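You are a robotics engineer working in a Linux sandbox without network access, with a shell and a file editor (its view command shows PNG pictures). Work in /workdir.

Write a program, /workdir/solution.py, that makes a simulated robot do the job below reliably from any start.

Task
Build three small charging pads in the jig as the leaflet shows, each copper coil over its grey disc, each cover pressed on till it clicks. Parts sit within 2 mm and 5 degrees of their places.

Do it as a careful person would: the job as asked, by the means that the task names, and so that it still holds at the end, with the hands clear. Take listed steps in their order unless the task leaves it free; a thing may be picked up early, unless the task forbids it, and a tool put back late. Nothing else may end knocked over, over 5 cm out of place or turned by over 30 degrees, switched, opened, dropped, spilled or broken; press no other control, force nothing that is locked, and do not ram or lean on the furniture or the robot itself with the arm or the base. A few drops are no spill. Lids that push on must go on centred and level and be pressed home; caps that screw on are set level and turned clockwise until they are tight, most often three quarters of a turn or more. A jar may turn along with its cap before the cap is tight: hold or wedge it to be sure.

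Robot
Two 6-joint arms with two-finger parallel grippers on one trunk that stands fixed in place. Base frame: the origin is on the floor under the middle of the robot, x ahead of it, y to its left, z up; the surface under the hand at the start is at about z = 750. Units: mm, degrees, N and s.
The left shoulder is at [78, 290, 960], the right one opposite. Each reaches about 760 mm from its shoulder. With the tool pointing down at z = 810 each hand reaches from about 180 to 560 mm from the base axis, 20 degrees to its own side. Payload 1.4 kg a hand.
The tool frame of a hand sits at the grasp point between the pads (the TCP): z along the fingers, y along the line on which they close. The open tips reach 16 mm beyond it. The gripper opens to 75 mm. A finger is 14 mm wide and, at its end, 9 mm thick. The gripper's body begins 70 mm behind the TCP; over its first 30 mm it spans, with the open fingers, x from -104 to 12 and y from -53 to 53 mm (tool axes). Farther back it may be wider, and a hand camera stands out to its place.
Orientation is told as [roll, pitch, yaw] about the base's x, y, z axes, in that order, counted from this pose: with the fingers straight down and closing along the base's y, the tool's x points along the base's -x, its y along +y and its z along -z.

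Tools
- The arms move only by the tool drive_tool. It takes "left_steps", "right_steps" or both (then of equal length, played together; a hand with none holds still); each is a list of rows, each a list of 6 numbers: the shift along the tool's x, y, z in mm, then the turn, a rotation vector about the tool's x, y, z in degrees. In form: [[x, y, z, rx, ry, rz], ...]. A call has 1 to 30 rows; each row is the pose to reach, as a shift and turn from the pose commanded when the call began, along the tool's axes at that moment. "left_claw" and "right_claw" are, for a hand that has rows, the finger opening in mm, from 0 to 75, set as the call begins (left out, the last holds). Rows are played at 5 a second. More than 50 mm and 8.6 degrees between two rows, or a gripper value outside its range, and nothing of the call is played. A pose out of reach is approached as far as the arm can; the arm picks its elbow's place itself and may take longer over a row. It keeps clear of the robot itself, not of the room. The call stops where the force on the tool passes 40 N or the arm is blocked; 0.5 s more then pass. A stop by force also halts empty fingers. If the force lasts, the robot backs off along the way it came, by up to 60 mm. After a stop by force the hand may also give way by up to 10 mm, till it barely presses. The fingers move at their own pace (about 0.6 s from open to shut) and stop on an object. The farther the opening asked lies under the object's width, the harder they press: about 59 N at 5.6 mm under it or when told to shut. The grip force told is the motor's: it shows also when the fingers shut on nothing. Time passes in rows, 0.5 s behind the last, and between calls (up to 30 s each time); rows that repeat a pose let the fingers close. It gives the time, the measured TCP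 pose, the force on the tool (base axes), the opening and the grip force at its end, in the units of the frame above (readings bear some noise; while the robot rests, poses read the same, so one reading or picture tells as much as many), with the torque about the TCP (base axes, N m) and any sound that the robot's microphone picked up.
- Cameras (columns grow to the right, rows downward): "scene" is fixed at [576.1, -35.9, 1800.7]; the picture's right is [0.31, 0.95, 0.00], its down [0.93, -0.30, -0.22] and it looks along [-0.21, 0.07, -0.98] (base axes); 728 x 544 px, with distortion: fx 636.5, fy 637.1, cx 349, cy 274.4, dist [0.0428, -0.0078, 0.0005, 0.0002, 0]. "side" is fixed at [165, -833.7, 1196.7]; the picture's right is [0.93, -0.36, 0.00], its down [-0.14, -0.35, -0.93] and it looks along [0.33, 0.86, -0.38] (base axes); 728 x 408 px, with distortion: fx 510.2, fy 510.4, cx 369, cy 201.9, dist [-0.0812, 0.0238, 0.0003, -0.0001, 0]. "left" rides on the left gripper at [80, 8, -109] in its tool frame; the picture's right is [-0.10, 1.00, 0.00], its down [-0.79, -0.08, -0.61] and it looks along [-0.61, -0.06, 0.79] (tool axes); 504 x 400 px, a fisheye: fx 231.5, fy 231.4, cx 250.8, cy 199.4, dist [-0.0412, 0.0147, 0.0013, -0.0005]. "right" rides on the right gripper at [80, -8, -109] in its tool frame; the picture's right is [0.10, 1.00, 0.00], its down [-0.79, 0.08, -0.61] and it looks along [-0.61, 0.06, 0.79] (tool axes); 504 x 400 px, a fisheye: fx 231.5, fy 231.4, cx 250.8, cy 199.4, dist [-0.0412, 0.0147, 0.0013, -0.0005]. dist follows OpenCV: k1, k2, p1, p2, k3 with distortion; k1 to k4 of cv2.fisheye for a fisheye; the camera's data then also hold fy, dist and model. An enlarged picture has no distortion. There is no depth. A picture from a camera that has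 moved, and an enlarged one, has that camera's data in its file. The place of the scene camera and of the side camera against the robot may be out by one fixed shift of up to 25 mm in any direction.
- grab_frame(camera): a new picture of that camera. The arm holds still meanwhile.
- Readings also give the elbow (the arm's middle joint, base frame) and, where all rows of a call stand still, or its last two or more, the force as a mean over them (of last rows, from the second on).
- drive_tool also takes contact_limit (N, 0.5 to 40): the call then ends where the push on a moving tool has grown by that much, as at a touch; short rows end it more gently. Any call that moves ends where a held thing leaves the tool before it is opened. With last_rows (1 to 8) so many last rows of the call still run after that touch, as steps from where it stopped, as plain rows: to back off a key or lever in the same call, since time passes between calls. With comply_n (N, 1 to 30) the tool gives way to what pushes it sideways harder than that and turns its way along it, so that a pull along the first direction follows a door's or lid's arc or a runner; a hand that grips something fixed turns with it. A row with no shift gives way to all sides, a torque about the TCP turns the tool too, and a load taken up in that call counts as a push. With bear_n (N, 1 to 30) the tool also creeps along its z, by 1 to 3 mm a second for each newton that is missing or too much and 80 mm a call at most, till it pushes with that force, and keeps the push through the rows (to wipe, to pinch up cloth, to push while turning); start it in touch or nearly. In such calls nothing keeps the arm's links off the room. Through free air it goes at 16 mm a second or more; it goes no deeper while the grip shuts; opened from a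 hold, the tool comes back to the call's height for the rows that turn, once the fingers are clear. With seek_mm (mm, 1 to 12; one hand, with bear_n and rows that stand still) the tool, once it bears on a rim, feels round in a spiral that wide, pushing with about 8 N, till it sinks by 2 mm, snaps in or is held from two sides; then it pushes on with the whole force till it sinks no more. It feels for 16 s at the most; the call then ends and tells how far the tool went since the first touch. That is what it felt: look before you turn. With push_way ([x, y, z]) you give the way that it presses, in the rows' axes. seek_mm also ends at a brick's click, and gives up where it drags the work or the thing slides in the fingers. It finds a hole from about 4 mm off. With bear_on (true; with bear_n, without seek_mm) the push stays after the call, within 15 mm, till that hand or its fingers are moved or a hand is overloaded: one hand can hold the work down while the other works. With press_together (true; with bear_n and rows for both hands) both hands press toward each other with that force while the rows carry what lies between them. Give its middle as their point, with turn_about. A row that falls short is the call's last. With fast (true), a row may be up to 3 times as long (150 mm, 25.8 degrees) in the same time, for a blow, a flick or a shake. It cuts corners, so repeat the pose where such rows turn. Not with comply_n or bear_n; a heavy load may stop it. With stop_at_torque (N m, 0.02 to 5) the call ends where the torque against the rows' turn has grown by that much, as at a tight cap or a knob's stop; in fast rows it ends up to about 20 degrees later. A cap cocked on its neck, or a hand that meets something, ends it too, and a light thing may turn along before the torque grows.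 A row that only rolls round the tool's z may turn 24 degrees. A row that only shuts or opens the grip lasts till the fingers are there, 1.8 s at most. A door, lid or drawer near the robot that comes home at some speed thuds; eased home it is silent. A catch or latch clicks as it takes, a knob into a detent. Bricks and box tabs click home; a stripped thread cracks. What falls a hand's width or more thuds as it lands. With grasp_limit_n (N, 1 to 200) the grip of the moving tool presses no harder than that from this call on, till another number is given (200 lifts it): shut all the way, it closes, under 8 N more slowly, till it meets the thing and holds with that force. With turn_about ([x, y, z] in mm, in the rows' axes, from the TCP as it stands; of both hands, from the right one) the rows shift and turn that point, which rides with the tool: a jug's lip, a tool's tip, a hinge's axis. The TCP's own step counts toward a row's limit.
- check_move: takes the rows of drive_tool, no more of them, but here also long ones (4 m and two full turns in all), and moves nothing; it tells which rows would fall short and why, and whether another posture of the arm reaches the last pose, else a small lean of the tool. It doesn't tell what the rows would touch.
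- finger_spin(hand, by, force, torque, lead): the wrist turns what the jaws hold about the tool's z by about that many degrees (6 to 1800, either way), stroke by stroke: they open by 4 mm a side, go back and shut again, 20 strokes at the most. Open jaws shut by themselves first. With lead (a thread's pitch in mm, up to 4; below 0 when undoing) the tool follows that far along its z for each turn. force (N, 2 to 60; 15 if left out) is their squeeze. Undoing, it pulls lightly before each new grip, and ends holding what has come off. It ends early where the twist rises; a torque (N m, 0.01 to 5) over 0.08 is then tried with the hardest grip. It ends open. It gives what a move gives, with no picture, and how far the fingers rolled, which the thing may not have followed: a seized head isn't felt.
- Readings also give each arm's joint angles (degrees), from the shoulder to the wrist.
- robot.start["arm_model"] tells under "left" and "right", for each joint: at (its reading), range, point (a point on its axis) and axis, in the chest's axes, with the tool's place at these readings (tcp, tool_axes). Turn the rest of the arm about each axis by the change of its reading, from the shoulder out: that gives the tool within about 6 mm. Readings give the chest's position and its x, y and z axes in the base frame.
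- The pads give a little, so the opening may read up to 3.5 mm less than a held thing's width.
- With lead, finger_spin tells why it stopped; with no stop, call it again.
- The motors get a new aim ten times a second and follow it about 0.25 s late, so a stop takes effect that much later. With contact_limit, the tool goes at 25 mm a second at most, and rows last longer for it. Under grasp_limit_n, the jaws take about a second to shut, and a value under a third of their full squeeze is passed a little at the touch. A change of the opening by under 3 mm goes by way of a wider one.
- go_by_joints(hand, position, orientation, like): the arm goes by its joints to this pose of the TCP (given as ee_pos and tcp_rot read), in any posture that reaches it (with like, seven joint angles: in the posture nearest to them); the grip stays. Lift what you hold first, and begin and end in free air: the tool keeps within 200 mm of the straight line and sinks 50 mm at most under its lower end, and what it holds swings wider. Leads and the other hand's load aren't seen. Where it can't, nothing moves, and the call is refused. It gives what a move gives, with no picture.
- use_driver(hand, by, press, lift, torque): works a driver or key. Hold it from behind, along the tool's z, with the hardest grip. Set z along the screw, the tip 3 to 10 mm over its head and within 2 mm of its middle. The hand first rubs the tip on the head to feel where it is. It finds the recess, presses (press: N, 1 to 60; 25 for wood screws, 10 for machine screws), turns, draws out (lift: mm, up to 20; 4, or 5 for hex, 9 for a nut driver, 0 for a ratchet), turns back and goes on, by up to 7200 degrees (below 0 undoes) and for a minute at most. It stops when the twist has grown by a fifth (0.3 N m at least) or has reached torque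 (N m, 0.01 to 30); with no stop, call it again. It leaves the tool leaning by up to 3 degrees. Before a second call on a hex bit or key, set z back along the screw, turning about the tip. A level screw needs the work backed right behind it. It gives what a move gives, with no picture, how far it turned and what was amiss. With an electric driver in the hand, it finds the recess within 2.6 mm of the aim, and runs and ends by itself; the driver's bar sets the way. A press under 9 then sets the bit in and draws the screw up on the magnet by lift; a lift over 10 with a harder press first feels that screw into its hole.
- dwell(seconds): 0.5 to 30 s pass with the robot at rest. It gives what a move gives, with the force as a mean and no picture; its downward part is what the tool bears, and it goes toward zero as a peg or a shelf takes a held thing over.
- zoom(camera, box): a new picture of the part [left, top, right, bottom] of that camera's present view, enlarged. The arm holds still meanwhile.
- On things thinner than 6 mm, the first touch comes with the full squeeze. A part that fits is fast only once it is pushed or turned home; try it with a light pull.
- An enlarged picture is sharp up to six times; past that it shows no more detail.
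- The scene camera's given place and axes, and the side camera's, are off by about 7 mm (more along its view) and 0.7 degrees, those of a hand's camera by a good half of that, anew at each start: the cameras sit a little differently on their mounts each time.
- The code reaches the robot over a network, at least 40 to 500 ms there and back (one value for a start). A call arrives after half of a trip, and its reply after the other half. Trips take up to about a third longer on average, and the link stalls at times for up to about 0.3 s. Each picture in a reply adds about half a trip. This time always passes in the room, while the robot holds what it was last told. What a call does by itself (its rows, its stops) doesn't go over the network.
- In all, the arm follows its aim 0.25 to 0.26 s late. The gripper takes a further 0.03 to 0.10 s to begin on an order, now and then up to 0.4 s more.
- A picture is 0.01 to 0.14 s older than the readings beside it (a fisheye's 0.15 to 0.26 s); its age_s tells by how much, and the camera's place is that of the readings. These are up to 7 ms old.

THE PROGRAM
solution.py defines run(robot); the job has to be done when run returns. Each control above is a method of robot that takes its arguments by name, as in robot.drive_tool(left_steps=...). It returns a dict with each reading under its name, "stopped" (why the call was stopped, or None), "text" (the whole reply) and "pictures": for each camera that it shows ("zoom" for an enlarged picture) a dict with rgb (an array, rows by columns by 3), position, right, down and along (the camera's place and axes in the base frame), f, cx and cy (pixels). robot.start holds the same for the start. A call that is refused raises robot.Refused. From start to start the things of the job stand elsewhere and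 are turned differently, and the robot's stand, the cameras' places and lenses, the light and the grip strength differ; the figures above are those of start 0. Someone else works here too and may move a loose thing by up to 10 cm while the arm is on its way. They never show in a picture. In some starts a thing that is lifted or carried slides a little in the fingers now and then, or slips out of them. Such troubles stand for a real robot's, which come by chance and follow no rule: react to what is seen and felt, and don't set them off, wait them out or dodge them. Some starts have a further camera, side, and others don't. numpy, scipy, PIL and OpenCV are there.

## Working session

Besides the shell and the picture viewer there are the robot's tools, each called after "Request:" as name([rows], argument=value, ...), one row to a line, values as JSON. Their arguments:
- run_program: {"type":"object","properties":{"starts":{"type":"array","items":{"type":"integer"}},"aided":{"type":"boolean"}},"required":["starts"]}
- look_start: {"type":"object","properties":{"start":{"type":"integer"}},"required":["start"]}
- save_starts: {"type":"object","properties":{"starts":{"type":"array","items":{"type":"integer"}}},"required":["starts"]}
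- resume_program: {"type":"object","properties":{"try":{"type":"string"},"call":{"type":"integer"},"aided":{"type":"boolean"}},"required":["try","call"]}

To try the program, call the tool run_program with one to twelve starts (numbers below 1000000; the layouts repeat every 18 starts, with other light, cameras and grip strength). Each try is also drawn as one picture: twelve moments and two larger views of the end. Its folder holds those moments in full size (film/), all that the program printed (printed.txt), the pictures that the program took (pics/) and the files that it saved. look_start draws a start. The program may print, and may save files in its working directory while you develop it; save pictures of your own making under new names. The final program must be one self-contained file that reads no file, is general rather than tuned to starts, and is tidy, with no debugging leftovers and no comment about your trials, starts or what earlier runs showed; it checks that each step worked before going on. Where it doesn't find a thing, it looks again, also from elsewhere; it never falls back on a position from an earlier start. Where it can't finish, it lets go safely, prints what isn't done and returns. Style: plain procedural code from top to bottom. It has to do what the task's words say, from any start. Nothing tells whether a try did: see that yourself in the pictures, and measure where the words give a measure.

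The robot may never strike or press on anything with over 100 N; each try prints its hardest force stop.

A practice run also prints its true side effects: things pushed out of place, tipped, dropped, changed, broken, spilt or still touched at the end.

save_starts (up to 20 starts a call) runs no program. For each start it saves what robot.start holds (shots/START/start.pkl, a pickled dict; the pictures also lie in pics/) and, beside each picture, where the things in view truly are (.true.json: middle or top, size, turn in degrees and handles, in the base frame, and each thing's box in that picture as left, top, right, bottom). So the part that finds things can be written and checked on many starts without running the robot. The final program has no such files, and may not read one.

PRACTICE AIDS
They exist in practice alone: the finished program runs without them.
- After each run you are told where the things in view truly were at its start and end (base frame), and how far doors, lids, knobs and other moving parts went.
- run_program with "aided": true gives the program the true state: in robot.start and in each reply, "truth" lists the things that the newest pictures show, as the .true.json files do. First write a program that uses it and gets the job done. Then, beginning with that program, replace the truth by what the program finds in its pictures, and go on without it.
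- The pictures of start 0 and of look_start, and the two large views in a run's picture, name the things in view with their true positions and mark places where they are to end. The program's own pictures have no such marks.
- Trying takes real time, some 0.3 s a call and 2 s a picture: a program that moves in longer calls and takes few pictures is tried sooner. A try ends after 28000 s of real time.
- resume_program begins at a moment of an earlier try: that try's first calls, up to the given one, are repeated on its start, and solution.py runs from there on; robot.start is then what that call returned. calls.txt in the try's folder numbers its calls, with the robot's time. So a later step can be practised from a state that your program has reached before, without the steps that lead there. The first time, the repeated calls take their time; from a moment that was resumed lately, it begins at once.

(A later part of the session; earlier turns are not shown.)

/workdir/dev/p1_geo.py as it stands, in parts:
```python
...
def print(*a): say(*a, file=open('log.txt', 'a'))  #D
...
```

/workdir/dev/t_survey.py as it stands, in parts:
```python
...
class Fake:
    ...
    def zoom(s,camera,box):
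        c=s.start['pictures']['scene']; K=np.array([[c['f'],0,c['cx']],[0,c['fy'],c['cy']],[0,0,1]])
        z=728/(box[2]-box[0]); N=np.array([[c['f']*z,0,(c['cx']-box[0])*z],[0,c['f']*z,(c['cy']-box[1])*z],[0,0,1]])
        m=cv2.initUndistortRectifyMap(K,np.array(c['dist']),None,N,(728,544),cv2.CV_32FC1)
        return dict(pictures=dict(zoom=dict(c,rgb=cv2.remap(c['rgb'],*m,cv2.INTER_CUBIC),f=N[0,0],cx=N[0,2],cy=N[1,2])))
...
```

```bash
cd /workdir && ls -la --time-style=full-iso . dev | head -120; wc -l solution.py; md5sum solution.py; for d in runs/040_* runs/039_* runs/037_start127; do echo $d $(ls $d | tr '\n' ' '); done; find . -name solution.py | xargs md5sum | sort | awk '{print $1}' | uniq -c | sort -rn | head; df -h /workdir | tail -1
```

```text
.:
total 12096
drwxr-xr-x   7 agent agent    4096 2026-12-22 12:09:56.464299021 +0000 .
drwxr-xr-x  22 root  root     4096 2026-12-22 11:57:25.997065404 +0000 ..
-rw-r--r--   1 agent agent  407397 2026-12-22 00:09:06.616535420 +0000 a.png
-rw-r--r--   1 agent agent 1524168 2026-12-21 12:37:19.455646336 +0000 b.png
-rw-r--r--   1 agent agent 1102623 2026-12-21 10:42:55.251374068 +0000 c.png
drwxr-xr-x   2 agent agent    4096 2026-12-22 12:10:10.684299621 +0000 dev
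-rw-r--r--   1 agent agent 4618969 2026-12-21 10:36:14.375374068 +0000 m0.png
-rw-r--r--   1 agent agent 4587030 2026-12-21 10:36:16.391374068 +0000 m1.png
-rw-r--r--   1 agent agent     624 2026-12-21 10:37:19.579374068 +0000 mont.py
drwxr-xr-x   2 agent agent    4096 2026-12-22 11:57:26.004267368 +0000 pics
drwxr-xr-x 179 agent agent    4096 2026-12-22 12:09:56.464299021 +0000 runs
drwxr-xr-x  21 agent agent    4096 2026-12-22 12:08:26.232295215 +0000 shots
-rw-r--r--   1 agent agent   87149 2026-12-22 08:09:20.034248174 +0000 solution.py
drwxr-xr-x   3 agent agent    4096 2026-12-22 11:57:25.997065404 +0000 start0
-rw-r--r--   1 agent agent     485 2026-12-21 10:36:11.715374068 +0000 sum.py

dev:
total 4280
drwxr-xr-x 2 agent agent    4096 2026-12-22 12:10:10.684299621 +0000 .
drwxr-xr-x 7 agent agent    4096 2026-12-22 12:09:56.464299021 +0000 ..
-rw-r--r-- 1 agent agent     436 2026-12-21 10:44:24.120828382 +0000 an1.py
-rw-r--r-- 1 agent agent    1418 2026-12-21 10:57:07.175374068 +0000 an2.py
-rw-r--r-- 1 agent agent     828 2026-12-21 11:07:59.765289839 +0000 an3.py
-rw-r--r-- 1 agent agent     766 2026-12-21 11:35:14.643374068 +0000 an4.py
-rw-r--r-- 1 agent agent    1191 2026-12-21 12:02:13.379374068 +0000 an5.py
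-rw-r--r-- 1 agent agent    2907 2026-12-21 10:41:11.479852402 +0000 base.py
-rw-r--r-- 1 agent agent    1203 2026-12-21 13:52:05.239472655 +0000 big.py
-rwxr-xr-x 1 agent agent     355 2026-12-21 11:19:30.195374068 +0000 build.sh
-rw-r--r-- 1 agent agent    2760 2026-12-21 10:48:32.364875414 +0000 bund.py
-rw-r--r-- 1 agent agent    2652 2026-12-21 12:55:25.983462718 +0000 cal.json
-rw-r--r-- 1 agent agent    7387 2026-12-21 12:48:49.387121283 +0000 cal.py
-rw-r--r-- 1 agent agent     874 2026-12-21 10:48:32.365620988 +0000 dbg.py
-rw-r--r-- 1 agent agent     272 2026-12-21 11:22:09.419374068 +0000 ed.py
-rw-r--r-- 1 agent agent   13857 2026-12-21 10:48:32.364321858 +0000 eng.py
-rw-r--r-- 1 agent agent     595 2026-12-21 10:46:51.676639165 +0000 g1.py
-rw-r--r-- 1 agent agent    1199 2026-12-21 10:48:32.371374068 +0000 g2.py
-rw-r--r-- 1 agent agent    3479 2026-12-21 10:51:26.449850979 +0000 g3.py
-rw-r--r-- 1 agent agent    1482 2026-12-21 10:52:01.503374068 +0000 g4.py
-rw-r--r-- 1 agent agent    1299 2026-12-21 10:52:37.915374068 +0000 g5.py
-rw-r--r-- 1 agent agent    1494 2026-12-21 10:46:12.160310322 +0000 geo.py
-rw-r--r-- 1 agent agent    1245 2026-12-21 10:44:24.115374068 +0000 kin.py
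-rwxr-xr-x 1 agent agent     418 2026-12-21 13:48:21.893026204 +0000 lg.sh
-rw-r--r-- 1 agent agent   11304 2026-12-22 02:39:23.921868706 +0000 p1_geo.py
-rw-r--r-- 1 agent agent   21077 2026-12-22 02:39:23.927772314 +0000 p2_vis.py
-rw-r--r-- 1 agent agent   25423 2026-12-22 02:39:23.932058015 +0000 p3_arm.py
-rw-r--r-- 1 agent agent   18430 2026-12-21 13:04:22.098148757 +0000 p3_old.txt
-rw-r--r-- 1 agent agent   38211 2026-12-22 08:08:47.810199186 +0000 p4_job.py
-rw-r--r-- 1 agent agent    9892 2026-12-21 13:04:22.102672246 +0000 p4_old.txt
-rw-r--r-- 1 agent agent     665 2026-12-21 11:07:59.742569547 +0000 plot.py
-rw-r--r-- 1 agent agent     993 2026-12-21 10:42:52.372512035 +0000 rect.py
-rw-r--r-- 1 agent agent    1189 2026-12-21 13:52:05.235374068 +0000 show.py
-rw-r--r-- 1 agent agent     876 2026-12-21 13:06:48.600476708 +0000 t_far.py
-rw-r--r-- 1 agent agent    1671 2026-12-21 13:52:05.240004264 +0000 t_grip.py
-rw-r--r-- 1 agent agent    1271 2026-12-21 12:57:52.991374068 +0000 t_held.py
-rw-r--r-- 1 agent agent    2759 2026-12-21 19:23:20.275516190 +0000 t_plan.py
-rw-r--r-- 1 agent agent     824 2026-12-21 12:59:46.584799861 +0000 t_show.py
-rw-r--r-- 1 agent agent     738 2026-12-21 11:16:35.579374068 +0000 t_survey.py
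-rw-r--r-- 1 agent agent    1288 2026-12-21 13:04:22.139374068 +0000 t_ver.py
-rw-r--r-- 1 agent agent 4082843 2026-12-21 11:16:58.499274010 +0000 top.pkl
-rw-r--r-- 1 agent agent    1181 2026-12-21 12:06:28.087374068 +0000 x1.py
1817 solution.py
df43eacc5a82995edd091881dabf3aa7  solution.py
run 041 (170-174,177,178,181,183,185,193,200) sol_040: all printed built; 183 third board not in end truth list -> verify
runs/040_start160
runs/040_start161
runs/040_start162
runs/040_start163
runs/040_start164
runs/040_start165
runs/040_start166
runs/040_start167
runs/040_start168
runs/040_start169
runs/040_start175
runs/040_start176
runs/039_start127
runs/039_start146
runs/039_start147
runs/039_start148
runs/039_start149
runs/039_start158
runs/037_start127
      6 f22ce4c1d334d296577ecb9a3eaa0c8f
      3 f77289762a77af819ad0e84cc61b0796
      3 6b58ab930db717061499dff63a3dd29a
      2 e478d312ef1b2cf34d90c423c41a61b7
      1 eda25464e4d35354c49a5e1a9f6a5064
      1 e77761df40b8384cc2d072761fccd876
      1 df43eacc5a82995edd091881dabf3aa7
      1 d4b1f3fa0474680c93634292c48e3854
      1 8ede5dcde2e3d956c7d7f302b9cb994d
      1 6c9277e0983f8c882afd2af9d65bffc5
/dev/vda        252G  3.1G   79G   4% /
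```

```bash
cd /workdir && cp -p solution.py dev/sol_final.py && cp -p solution.py /tmp/sol_final.py && cat dev/build.sh && cat dev/p1_geo.py dev/p2_vis.py dev/p3_arm.py dev/p4_job.py | grep -v '#D' | diff -B - solution.py | head -20; md5sum dev/sol_final.py
cp dev/sol_final.py solution.py
cat >> solution.py <<'EOF'


def tell(label, reply):
    for t in reply.get('truth') or []:
        if 'board' in str(t) or 'cover' in str(t):
            print(label, t)


def run(robot):
    tell('start', robot.start)
    tell('scene', robot.grab_frame(camera='scene'))
    for name, side in (('right', -1), ('left', 1)):
        robot.go_by_joints(hand=name, position=[260, 450 * side, 960], orientation=[0, 0, 0])
    tell('scene', robot.grab_frame(camera='scene'))
    for p, o in (([400, -60, 860], [0, 0, 0]), ([430, -60, 835], [0, -20, 0])):
        try:
            robot.go_by_joints(hand='right', position=p, orientation=o)
            tell('hand', robot.grab_frame(camera='right'))
            tell('zoom', robot.zoom(camera='right', box=[110, 10, 390, 290]))
        except robot.Refused as e:
            print('refused', e)
    robot.go_by_joints(hand='right', position=[260, -450, 960], orientation=[0, 0, 0])
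EOF
python -c "import solution"
```

```text
#!/bin/bash
cd /workdir/dev
if [ "$1" = final ]; then cat p1_geo.py p2_vis.py p3_arm.py p4_job.py | grep -v '  #D$' | python -c "
import sys,re
s=re.sub(r'\n{4,}','\n\n\n',sys.stdin.read()); print(s.rstrip())" > ../solution.py
else cat p1_geo.py p2_vis.py p3_arm.py p4_job.py > ../solution.py; fi
cd .. && python -c "import solution" && wc -l solution.py
df43eacc5a82995edd091881dabf3aa7  dev/sol_final.py
```

Request:
resume_program(try="041_start183", call=921, aided=true)

```text
start 183: the program ran to its end; ended at 1567 s after 11 calls; force stops 0; side effects: mini coil2 on the floor; picture: runs/042_start183/film.png
truly, at the start (base frame, mm): bottom shell middle [383.0, 365.0, 771.0], turned 5.0 degrees; ferrite disc middle [587.0, 216.0, 767.0], turned -89.0 degrees; copper coil middle [591.0, -12.0, 767.0], turned -89.0 degrees; circuit board middle [512.0, 125.0, 768.0], turned -89.0 degrees; bottom shell middle [482.0, 374.0, 771.0], turned 5.0 degrees; ferrite disc middle [588.0, 140.0, 767.0], turned -89.0 degrees; copper coil middle [592.0, -88.0, 767.0], turned -89.0 degrees; circuit board middle [513.0, 25.0, 768.0], turned -89.0 degrees; bottom shell middle [582.0, 382.0, 771.0], turned 5.0 degrees; ferrite disc middle [590.0, 64.0, 767.0], turned -89.0 degrees; copper coil middle [593.0, -164.0, 767.0], turned -89.0 degrees; circuit board middle [515.0, -75.0, 768.0], turned -89.0 degrees; top cover middle [461.0, -283.0, 771.0], turned 3.0 degrees; top cover middle [561.0, -279.0, 771.0], turned 3.0 degrees; top cover middle [660.0, -274.0, 771.0], turned 3.0 degrees; peg board middle [560.0, 26.0, 761.0], turned -89.0 degrees
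truly, at the end (base frame, mm): bottom shell middle [400.0, -60.0, 773.0], turned -90.0 degrees; ferrite disc middle [335.0, 124.0, 756.0], turned -8.0 degrees; copper coil middle [416.0, -60.0, 775.0], turned -180.0 degrees; circuit board middle [409.0, 103.0, 766.0], turned -90.0 degrees; bottom shell middle [323.0, 161.0, 755.0], turned -37.0 degrees; ferrite disc middle [417.0, 40.0, 773.0], turned -72.0 degrees; copper coil middle [226.0, 159.0, 1.0], turned 3.0 degrees; circuit board middle [392.0, 42.0, 777.0], turned -88.0 degrees; bottom shell middle [400.0, 40.0, 773.0], turned -90.0 degrees; ferrite disc middle [416.0, -60.0, 773.0], turned -93.0 degrees; copper coil middle [414.0, 40.0, 778.0], turned -75.0 degrees; top cover middle [388.0, 146.0, 775.0], turned 74.0 degrees; top cover middle [406.0, 40.0, 778.0], turned -89.0 degrees; top cover middle [402.0, -60.0, 779.0], turned -90.0 degrees; post cap middle [375.0, 495.0, 757.0], turned -90.0 degrees; pad holder middle [452.0, 500.0, 766.0], turned 0.0 degrees
': -90.0, 'tilt': 15, 'foot_top_z': [758.0, 774.0]}
zoom {'name': 'circuit board', 'centre': [392.0, 42.0, 777.0], 'size': [44.0, 17.0, 5.0], 'yaw': -88.0, 'tilt': 21, 'foot_top_z': [772.0, 783.0]}
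zoom {'name': 'top cover', 'centre': [388.0, 146.0, 775.0], 'size': [56.0, 78.0, 10.0], 'yaw': 74.0, 'tilt': 10, 'foot_top_z': [763.0, 786.0]}
zoom {'name': 'top cover', 'centre': [406.0, 40.0, 778.0], 'size': [56.0, 78.0, 10.0], 'yaw': -89.0, 'tilt': 3, 'foot_top_z': [771.0, 786.0]}
zoom {'name': 'top cover', 'centre': [402.0, -60.0, 779.0], 'size': [56.0, 78.0, 10.0], 'yaw': -90.0, 'tilt': 2, 'foot_top_z': [772.0, 785.0]}
zoom {'name': 'peg board', 'centre': [561.0, 25.0, 761.0], 'size': [450.0, 130.0, 22.0], 'yaw': -89.0, 'tilt': 0, 'foot_top_z': [750.0, 772.0]}
hand {'name': 'circuit board', 'centre': [409.0, 103.0, 766.0], 'size': [44.0, 17.0, 5.0], 'yaw': -90.0, 'tilt': 15, 'foot_top_z': [758.0, 774.0]}
hand {'name': 'circuit board', 'centre': [392.0, 42.0, 777.0], 'size': [44.0, 17.0, 5.0], 'yaw': -88.0, 'tilt': 21, 'foot_top_z': [772.0, 783.0]}
hand {'name': 'top cover', 'centre': [388.0, 146.0, 775.0], 'size': [56.0, 78.0, 10.0], 'yaw': 74.0, 'tilt': 10, 'foot_top_z': [763.0, 786.0]}
hand {'name': 'top cover', 'centre': [406.0, 40.0, 778.0], 'size': [56.0, 78.0, 10.0], 'yaw': -89.0, 'tilt': 3, 'foot_top_z': [771.0, 786.0]}
hand {'name': 'top cover', 'centre': [402.0, -60.0, 779.0], 'size': [56.0, 78.0, 10.0], 'yaw': -90.0, 'tilt': 2, 'foot_top_z': [772.0, 785.0]}
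hand {'name': 'peg board', 'centre': [561.0, 25.0, 761.0], 'size': [450.0, 130.0, 22.0], 'yaw': -89.0, 'tilt': 0, 'foot_top_z': [750.0, 772.0]}
zoom {'name': 'circuit board', 'centre': [409.0, 103.0, 766.0], 'size': [44.0, 17.0, 5.0], 'yaw': -90.0, 'tilt': 15, 'foot_top_z': [758.0, 774.0]}
zoom {'name': 'circuit board', 'centre': [392.0, 42.0, 777.0], 'size': [44.0, 17.0, 5.0], 'yaw': -88.0, 'tilt': 21, 'foot_top_z': [772.0, 783.0]}
zoom {'name': 'top cover', 'centre': [388.0, 146.0, 775.0], 'size': [56.0, 78.0, 10.0], 'yaw': 74.0, 'tilt': 10, 'foot_top_z': [763.0, 786.0]}
zoom {'name': 'top cover', 'centre': [406.0, 40.0, 778.0], 'size': [56.0, 78.0, 10.0], 'yaw': -89.0, 'tilt': 3, 'foot_top_z': [771.0, 786.0]}
zoom {'name': 'top cover', 'centre': [402.0, -60.0, 779.0], 'size': [56.0, 78.0, 10.0], 'yaw': -90.0, 'tilt': 2, 'foot_top_z': [772.0, 785.0]}
zoom {'name': 'peg board', 'centre': [561.0, 25.0, 761.0], 'size': [450.0, 130.0, 22.0], 'yaw': -89.0, 'tilt': 0, 'foot_top_z': [750.0, 772.0]}
```

```bash
cd /workdir && cp dev/sol_final.py solution.py && md5sum solution.py; ls runs/042_start183 runs/042_start183/film runs/042_start183/pics | head -60; head -12 runs/042_start183/printed.txt; wc -l runs/042_start183/calls.txt; tail -14 runs/042_start183/calls.txt
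```

```text
df43eacc5a82995edd091881dabf3aa7  solution.py
runs/042_start183:
calls.txt
film
film.png
pics
printed.txt
solution.py

runs/042_start183/film:
00_0s.png
01_60s.png
02_106s.png
03_171s.png
04_246s.png
05_403s.png
06_564s.png
07_825s.png
08_968s.png
09_1202s.png
10_1415s.png
11_1567s.png

runs/042_start183/pics:
983_scene.json
983_scene.png
986_scene.json
986_scene.png
988_right.json
988_right.png
989_zoom.json
989_zoom.png
991_right.json
991_right.png
992_zoom.json
992_zoom.png
start {'name': 'circuit board', 'centre': [409.0, 103.0, 766.0], 'size': [44.0, 17.0, 5.0], 'yaw': -90.0, 'tilt': 15, 'foot_top_z': [758.0, 774.0]}
start {'name': 'circuit board', 'centre': [392.0, 42.0, 777.0], 'size': [44.0, 17.0, 5.0], 'yaw': -88.0, 'tilt': 21, 'foot_top_z': [772.0, 783.0]}
start {'name': 'circuit board', 'centre': [384.0, -61.0, 780.0], 'size': [44.0, 17.0, 5.0], 'yaw': -91.0, 'tilt': 0, 'foot_top_z': [777.0, 782.0]}
start {'name': 'top cover', 'centre': [388.0, 146.0, 775.0], 'size': [56.0, 78.0, 10.0], 'yaw': 74.0, 'tilt': 10, 'foot_top_z': [763.0, 786.0]}
start {'name': 'top cover', 'centre': [406.0, 40.0, 778.0], 'size': [56.0, 78.0, 10.0], 'yaw': -89.0, 'tilt': 3, 'foot_top_z': [771.0, 786.0]}
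start {'name': 'top cover', 'centre': [402.0, -60.0, 779.0], 'size': [56.0, 78.0, 10.0], 'yaw': -90.0, 'tilt': 2, 'foot_top_z': [772.0, 785.0]}
scene {'name': 'circuit board', 'centre': [409.0, 103.0, 766.0], 'size': [44.0, 17.0, 5.0], 'yaw': -90.0, 'tilt': 15, 'foot_top_z': [758.0, 774.0]}
scene {'name': 'circuit board', 'centre': [392.0, 42.0, 777.0], 'size': [44.0, 17.0, 5.0], 'yaw': -88.0, 'tilt': 21, 'foot_top_z': [772.0, 783.0]}
scene {'name': 'circuit board', 'centre': [384.0, -61.0, 780.0], 'size': [44.0, 17.0, 5.0], 'yaw': -91.0, 'tilt': 0, 'foot_top_z': [777.0, 782.0]}
scene {'name': 'top cover', 'centre': [388.0, 146.0, 775.0], 'size': [56.0, 78.0, 10.0], 'yaw': 74.0, 'tilt': 10, 'foot_top_z': [763.0, 786.0]}
scene {'name': 'top cover', 'centre': [406.0, 40.0, 778.0], 'size': [56.0, 78.0, 10.0], 'yaw': -89.0, 'tilt': 3, 'foot_top_z': [771.0, 786.0]}
scene {'name': 'top cover', 'centre': [402.0, -60.0, 779.0], 'size': [56.0, 78.0, 10.0], 'yaw': -90.0, 'tilt': 2, 'foot_top_z': [772.0, 785.0]}
932 runs/042_start183/calls.txt
919 1550.0 s zoom
920 1554.7 s drive_tool
921 1560.4 s drive_tool
922 1560.5 s grab_frame
923 1561.4 s go_by_joints
924 1562.2 s go_by_joints
925 1562.2 s grab_frame
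926 1563.8 s go_by_joints
927 1563.9 s grab_frame
928 1564.0 s zoom
929 1565.1 s go_by_joints
930 1565.2 s grab_frame
931 1565.3 s zoom
932 1566.9 s go_by_joints
```

View /workdir/runs/042_start183/film.png

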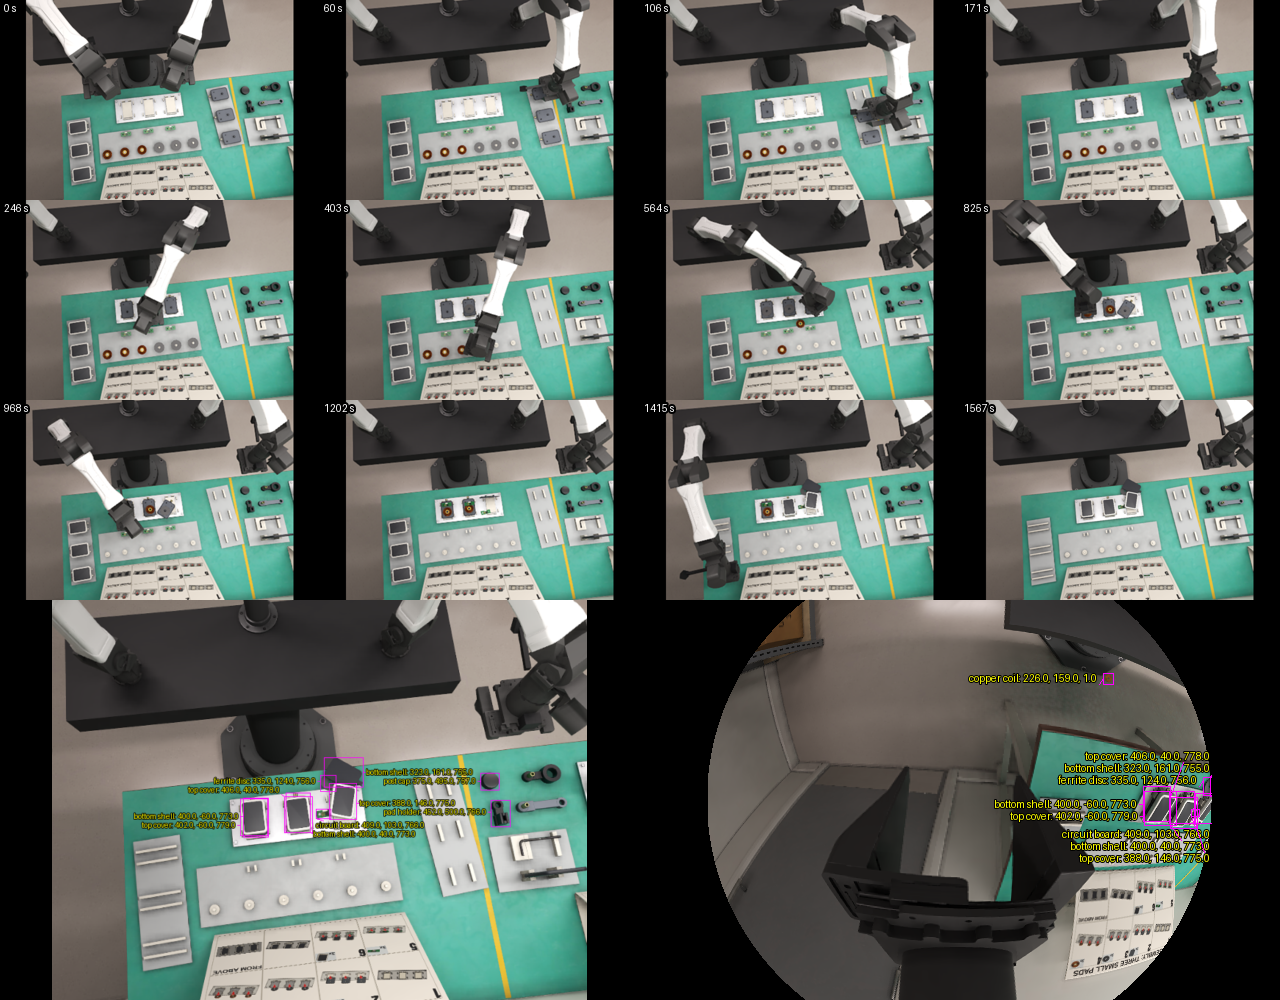

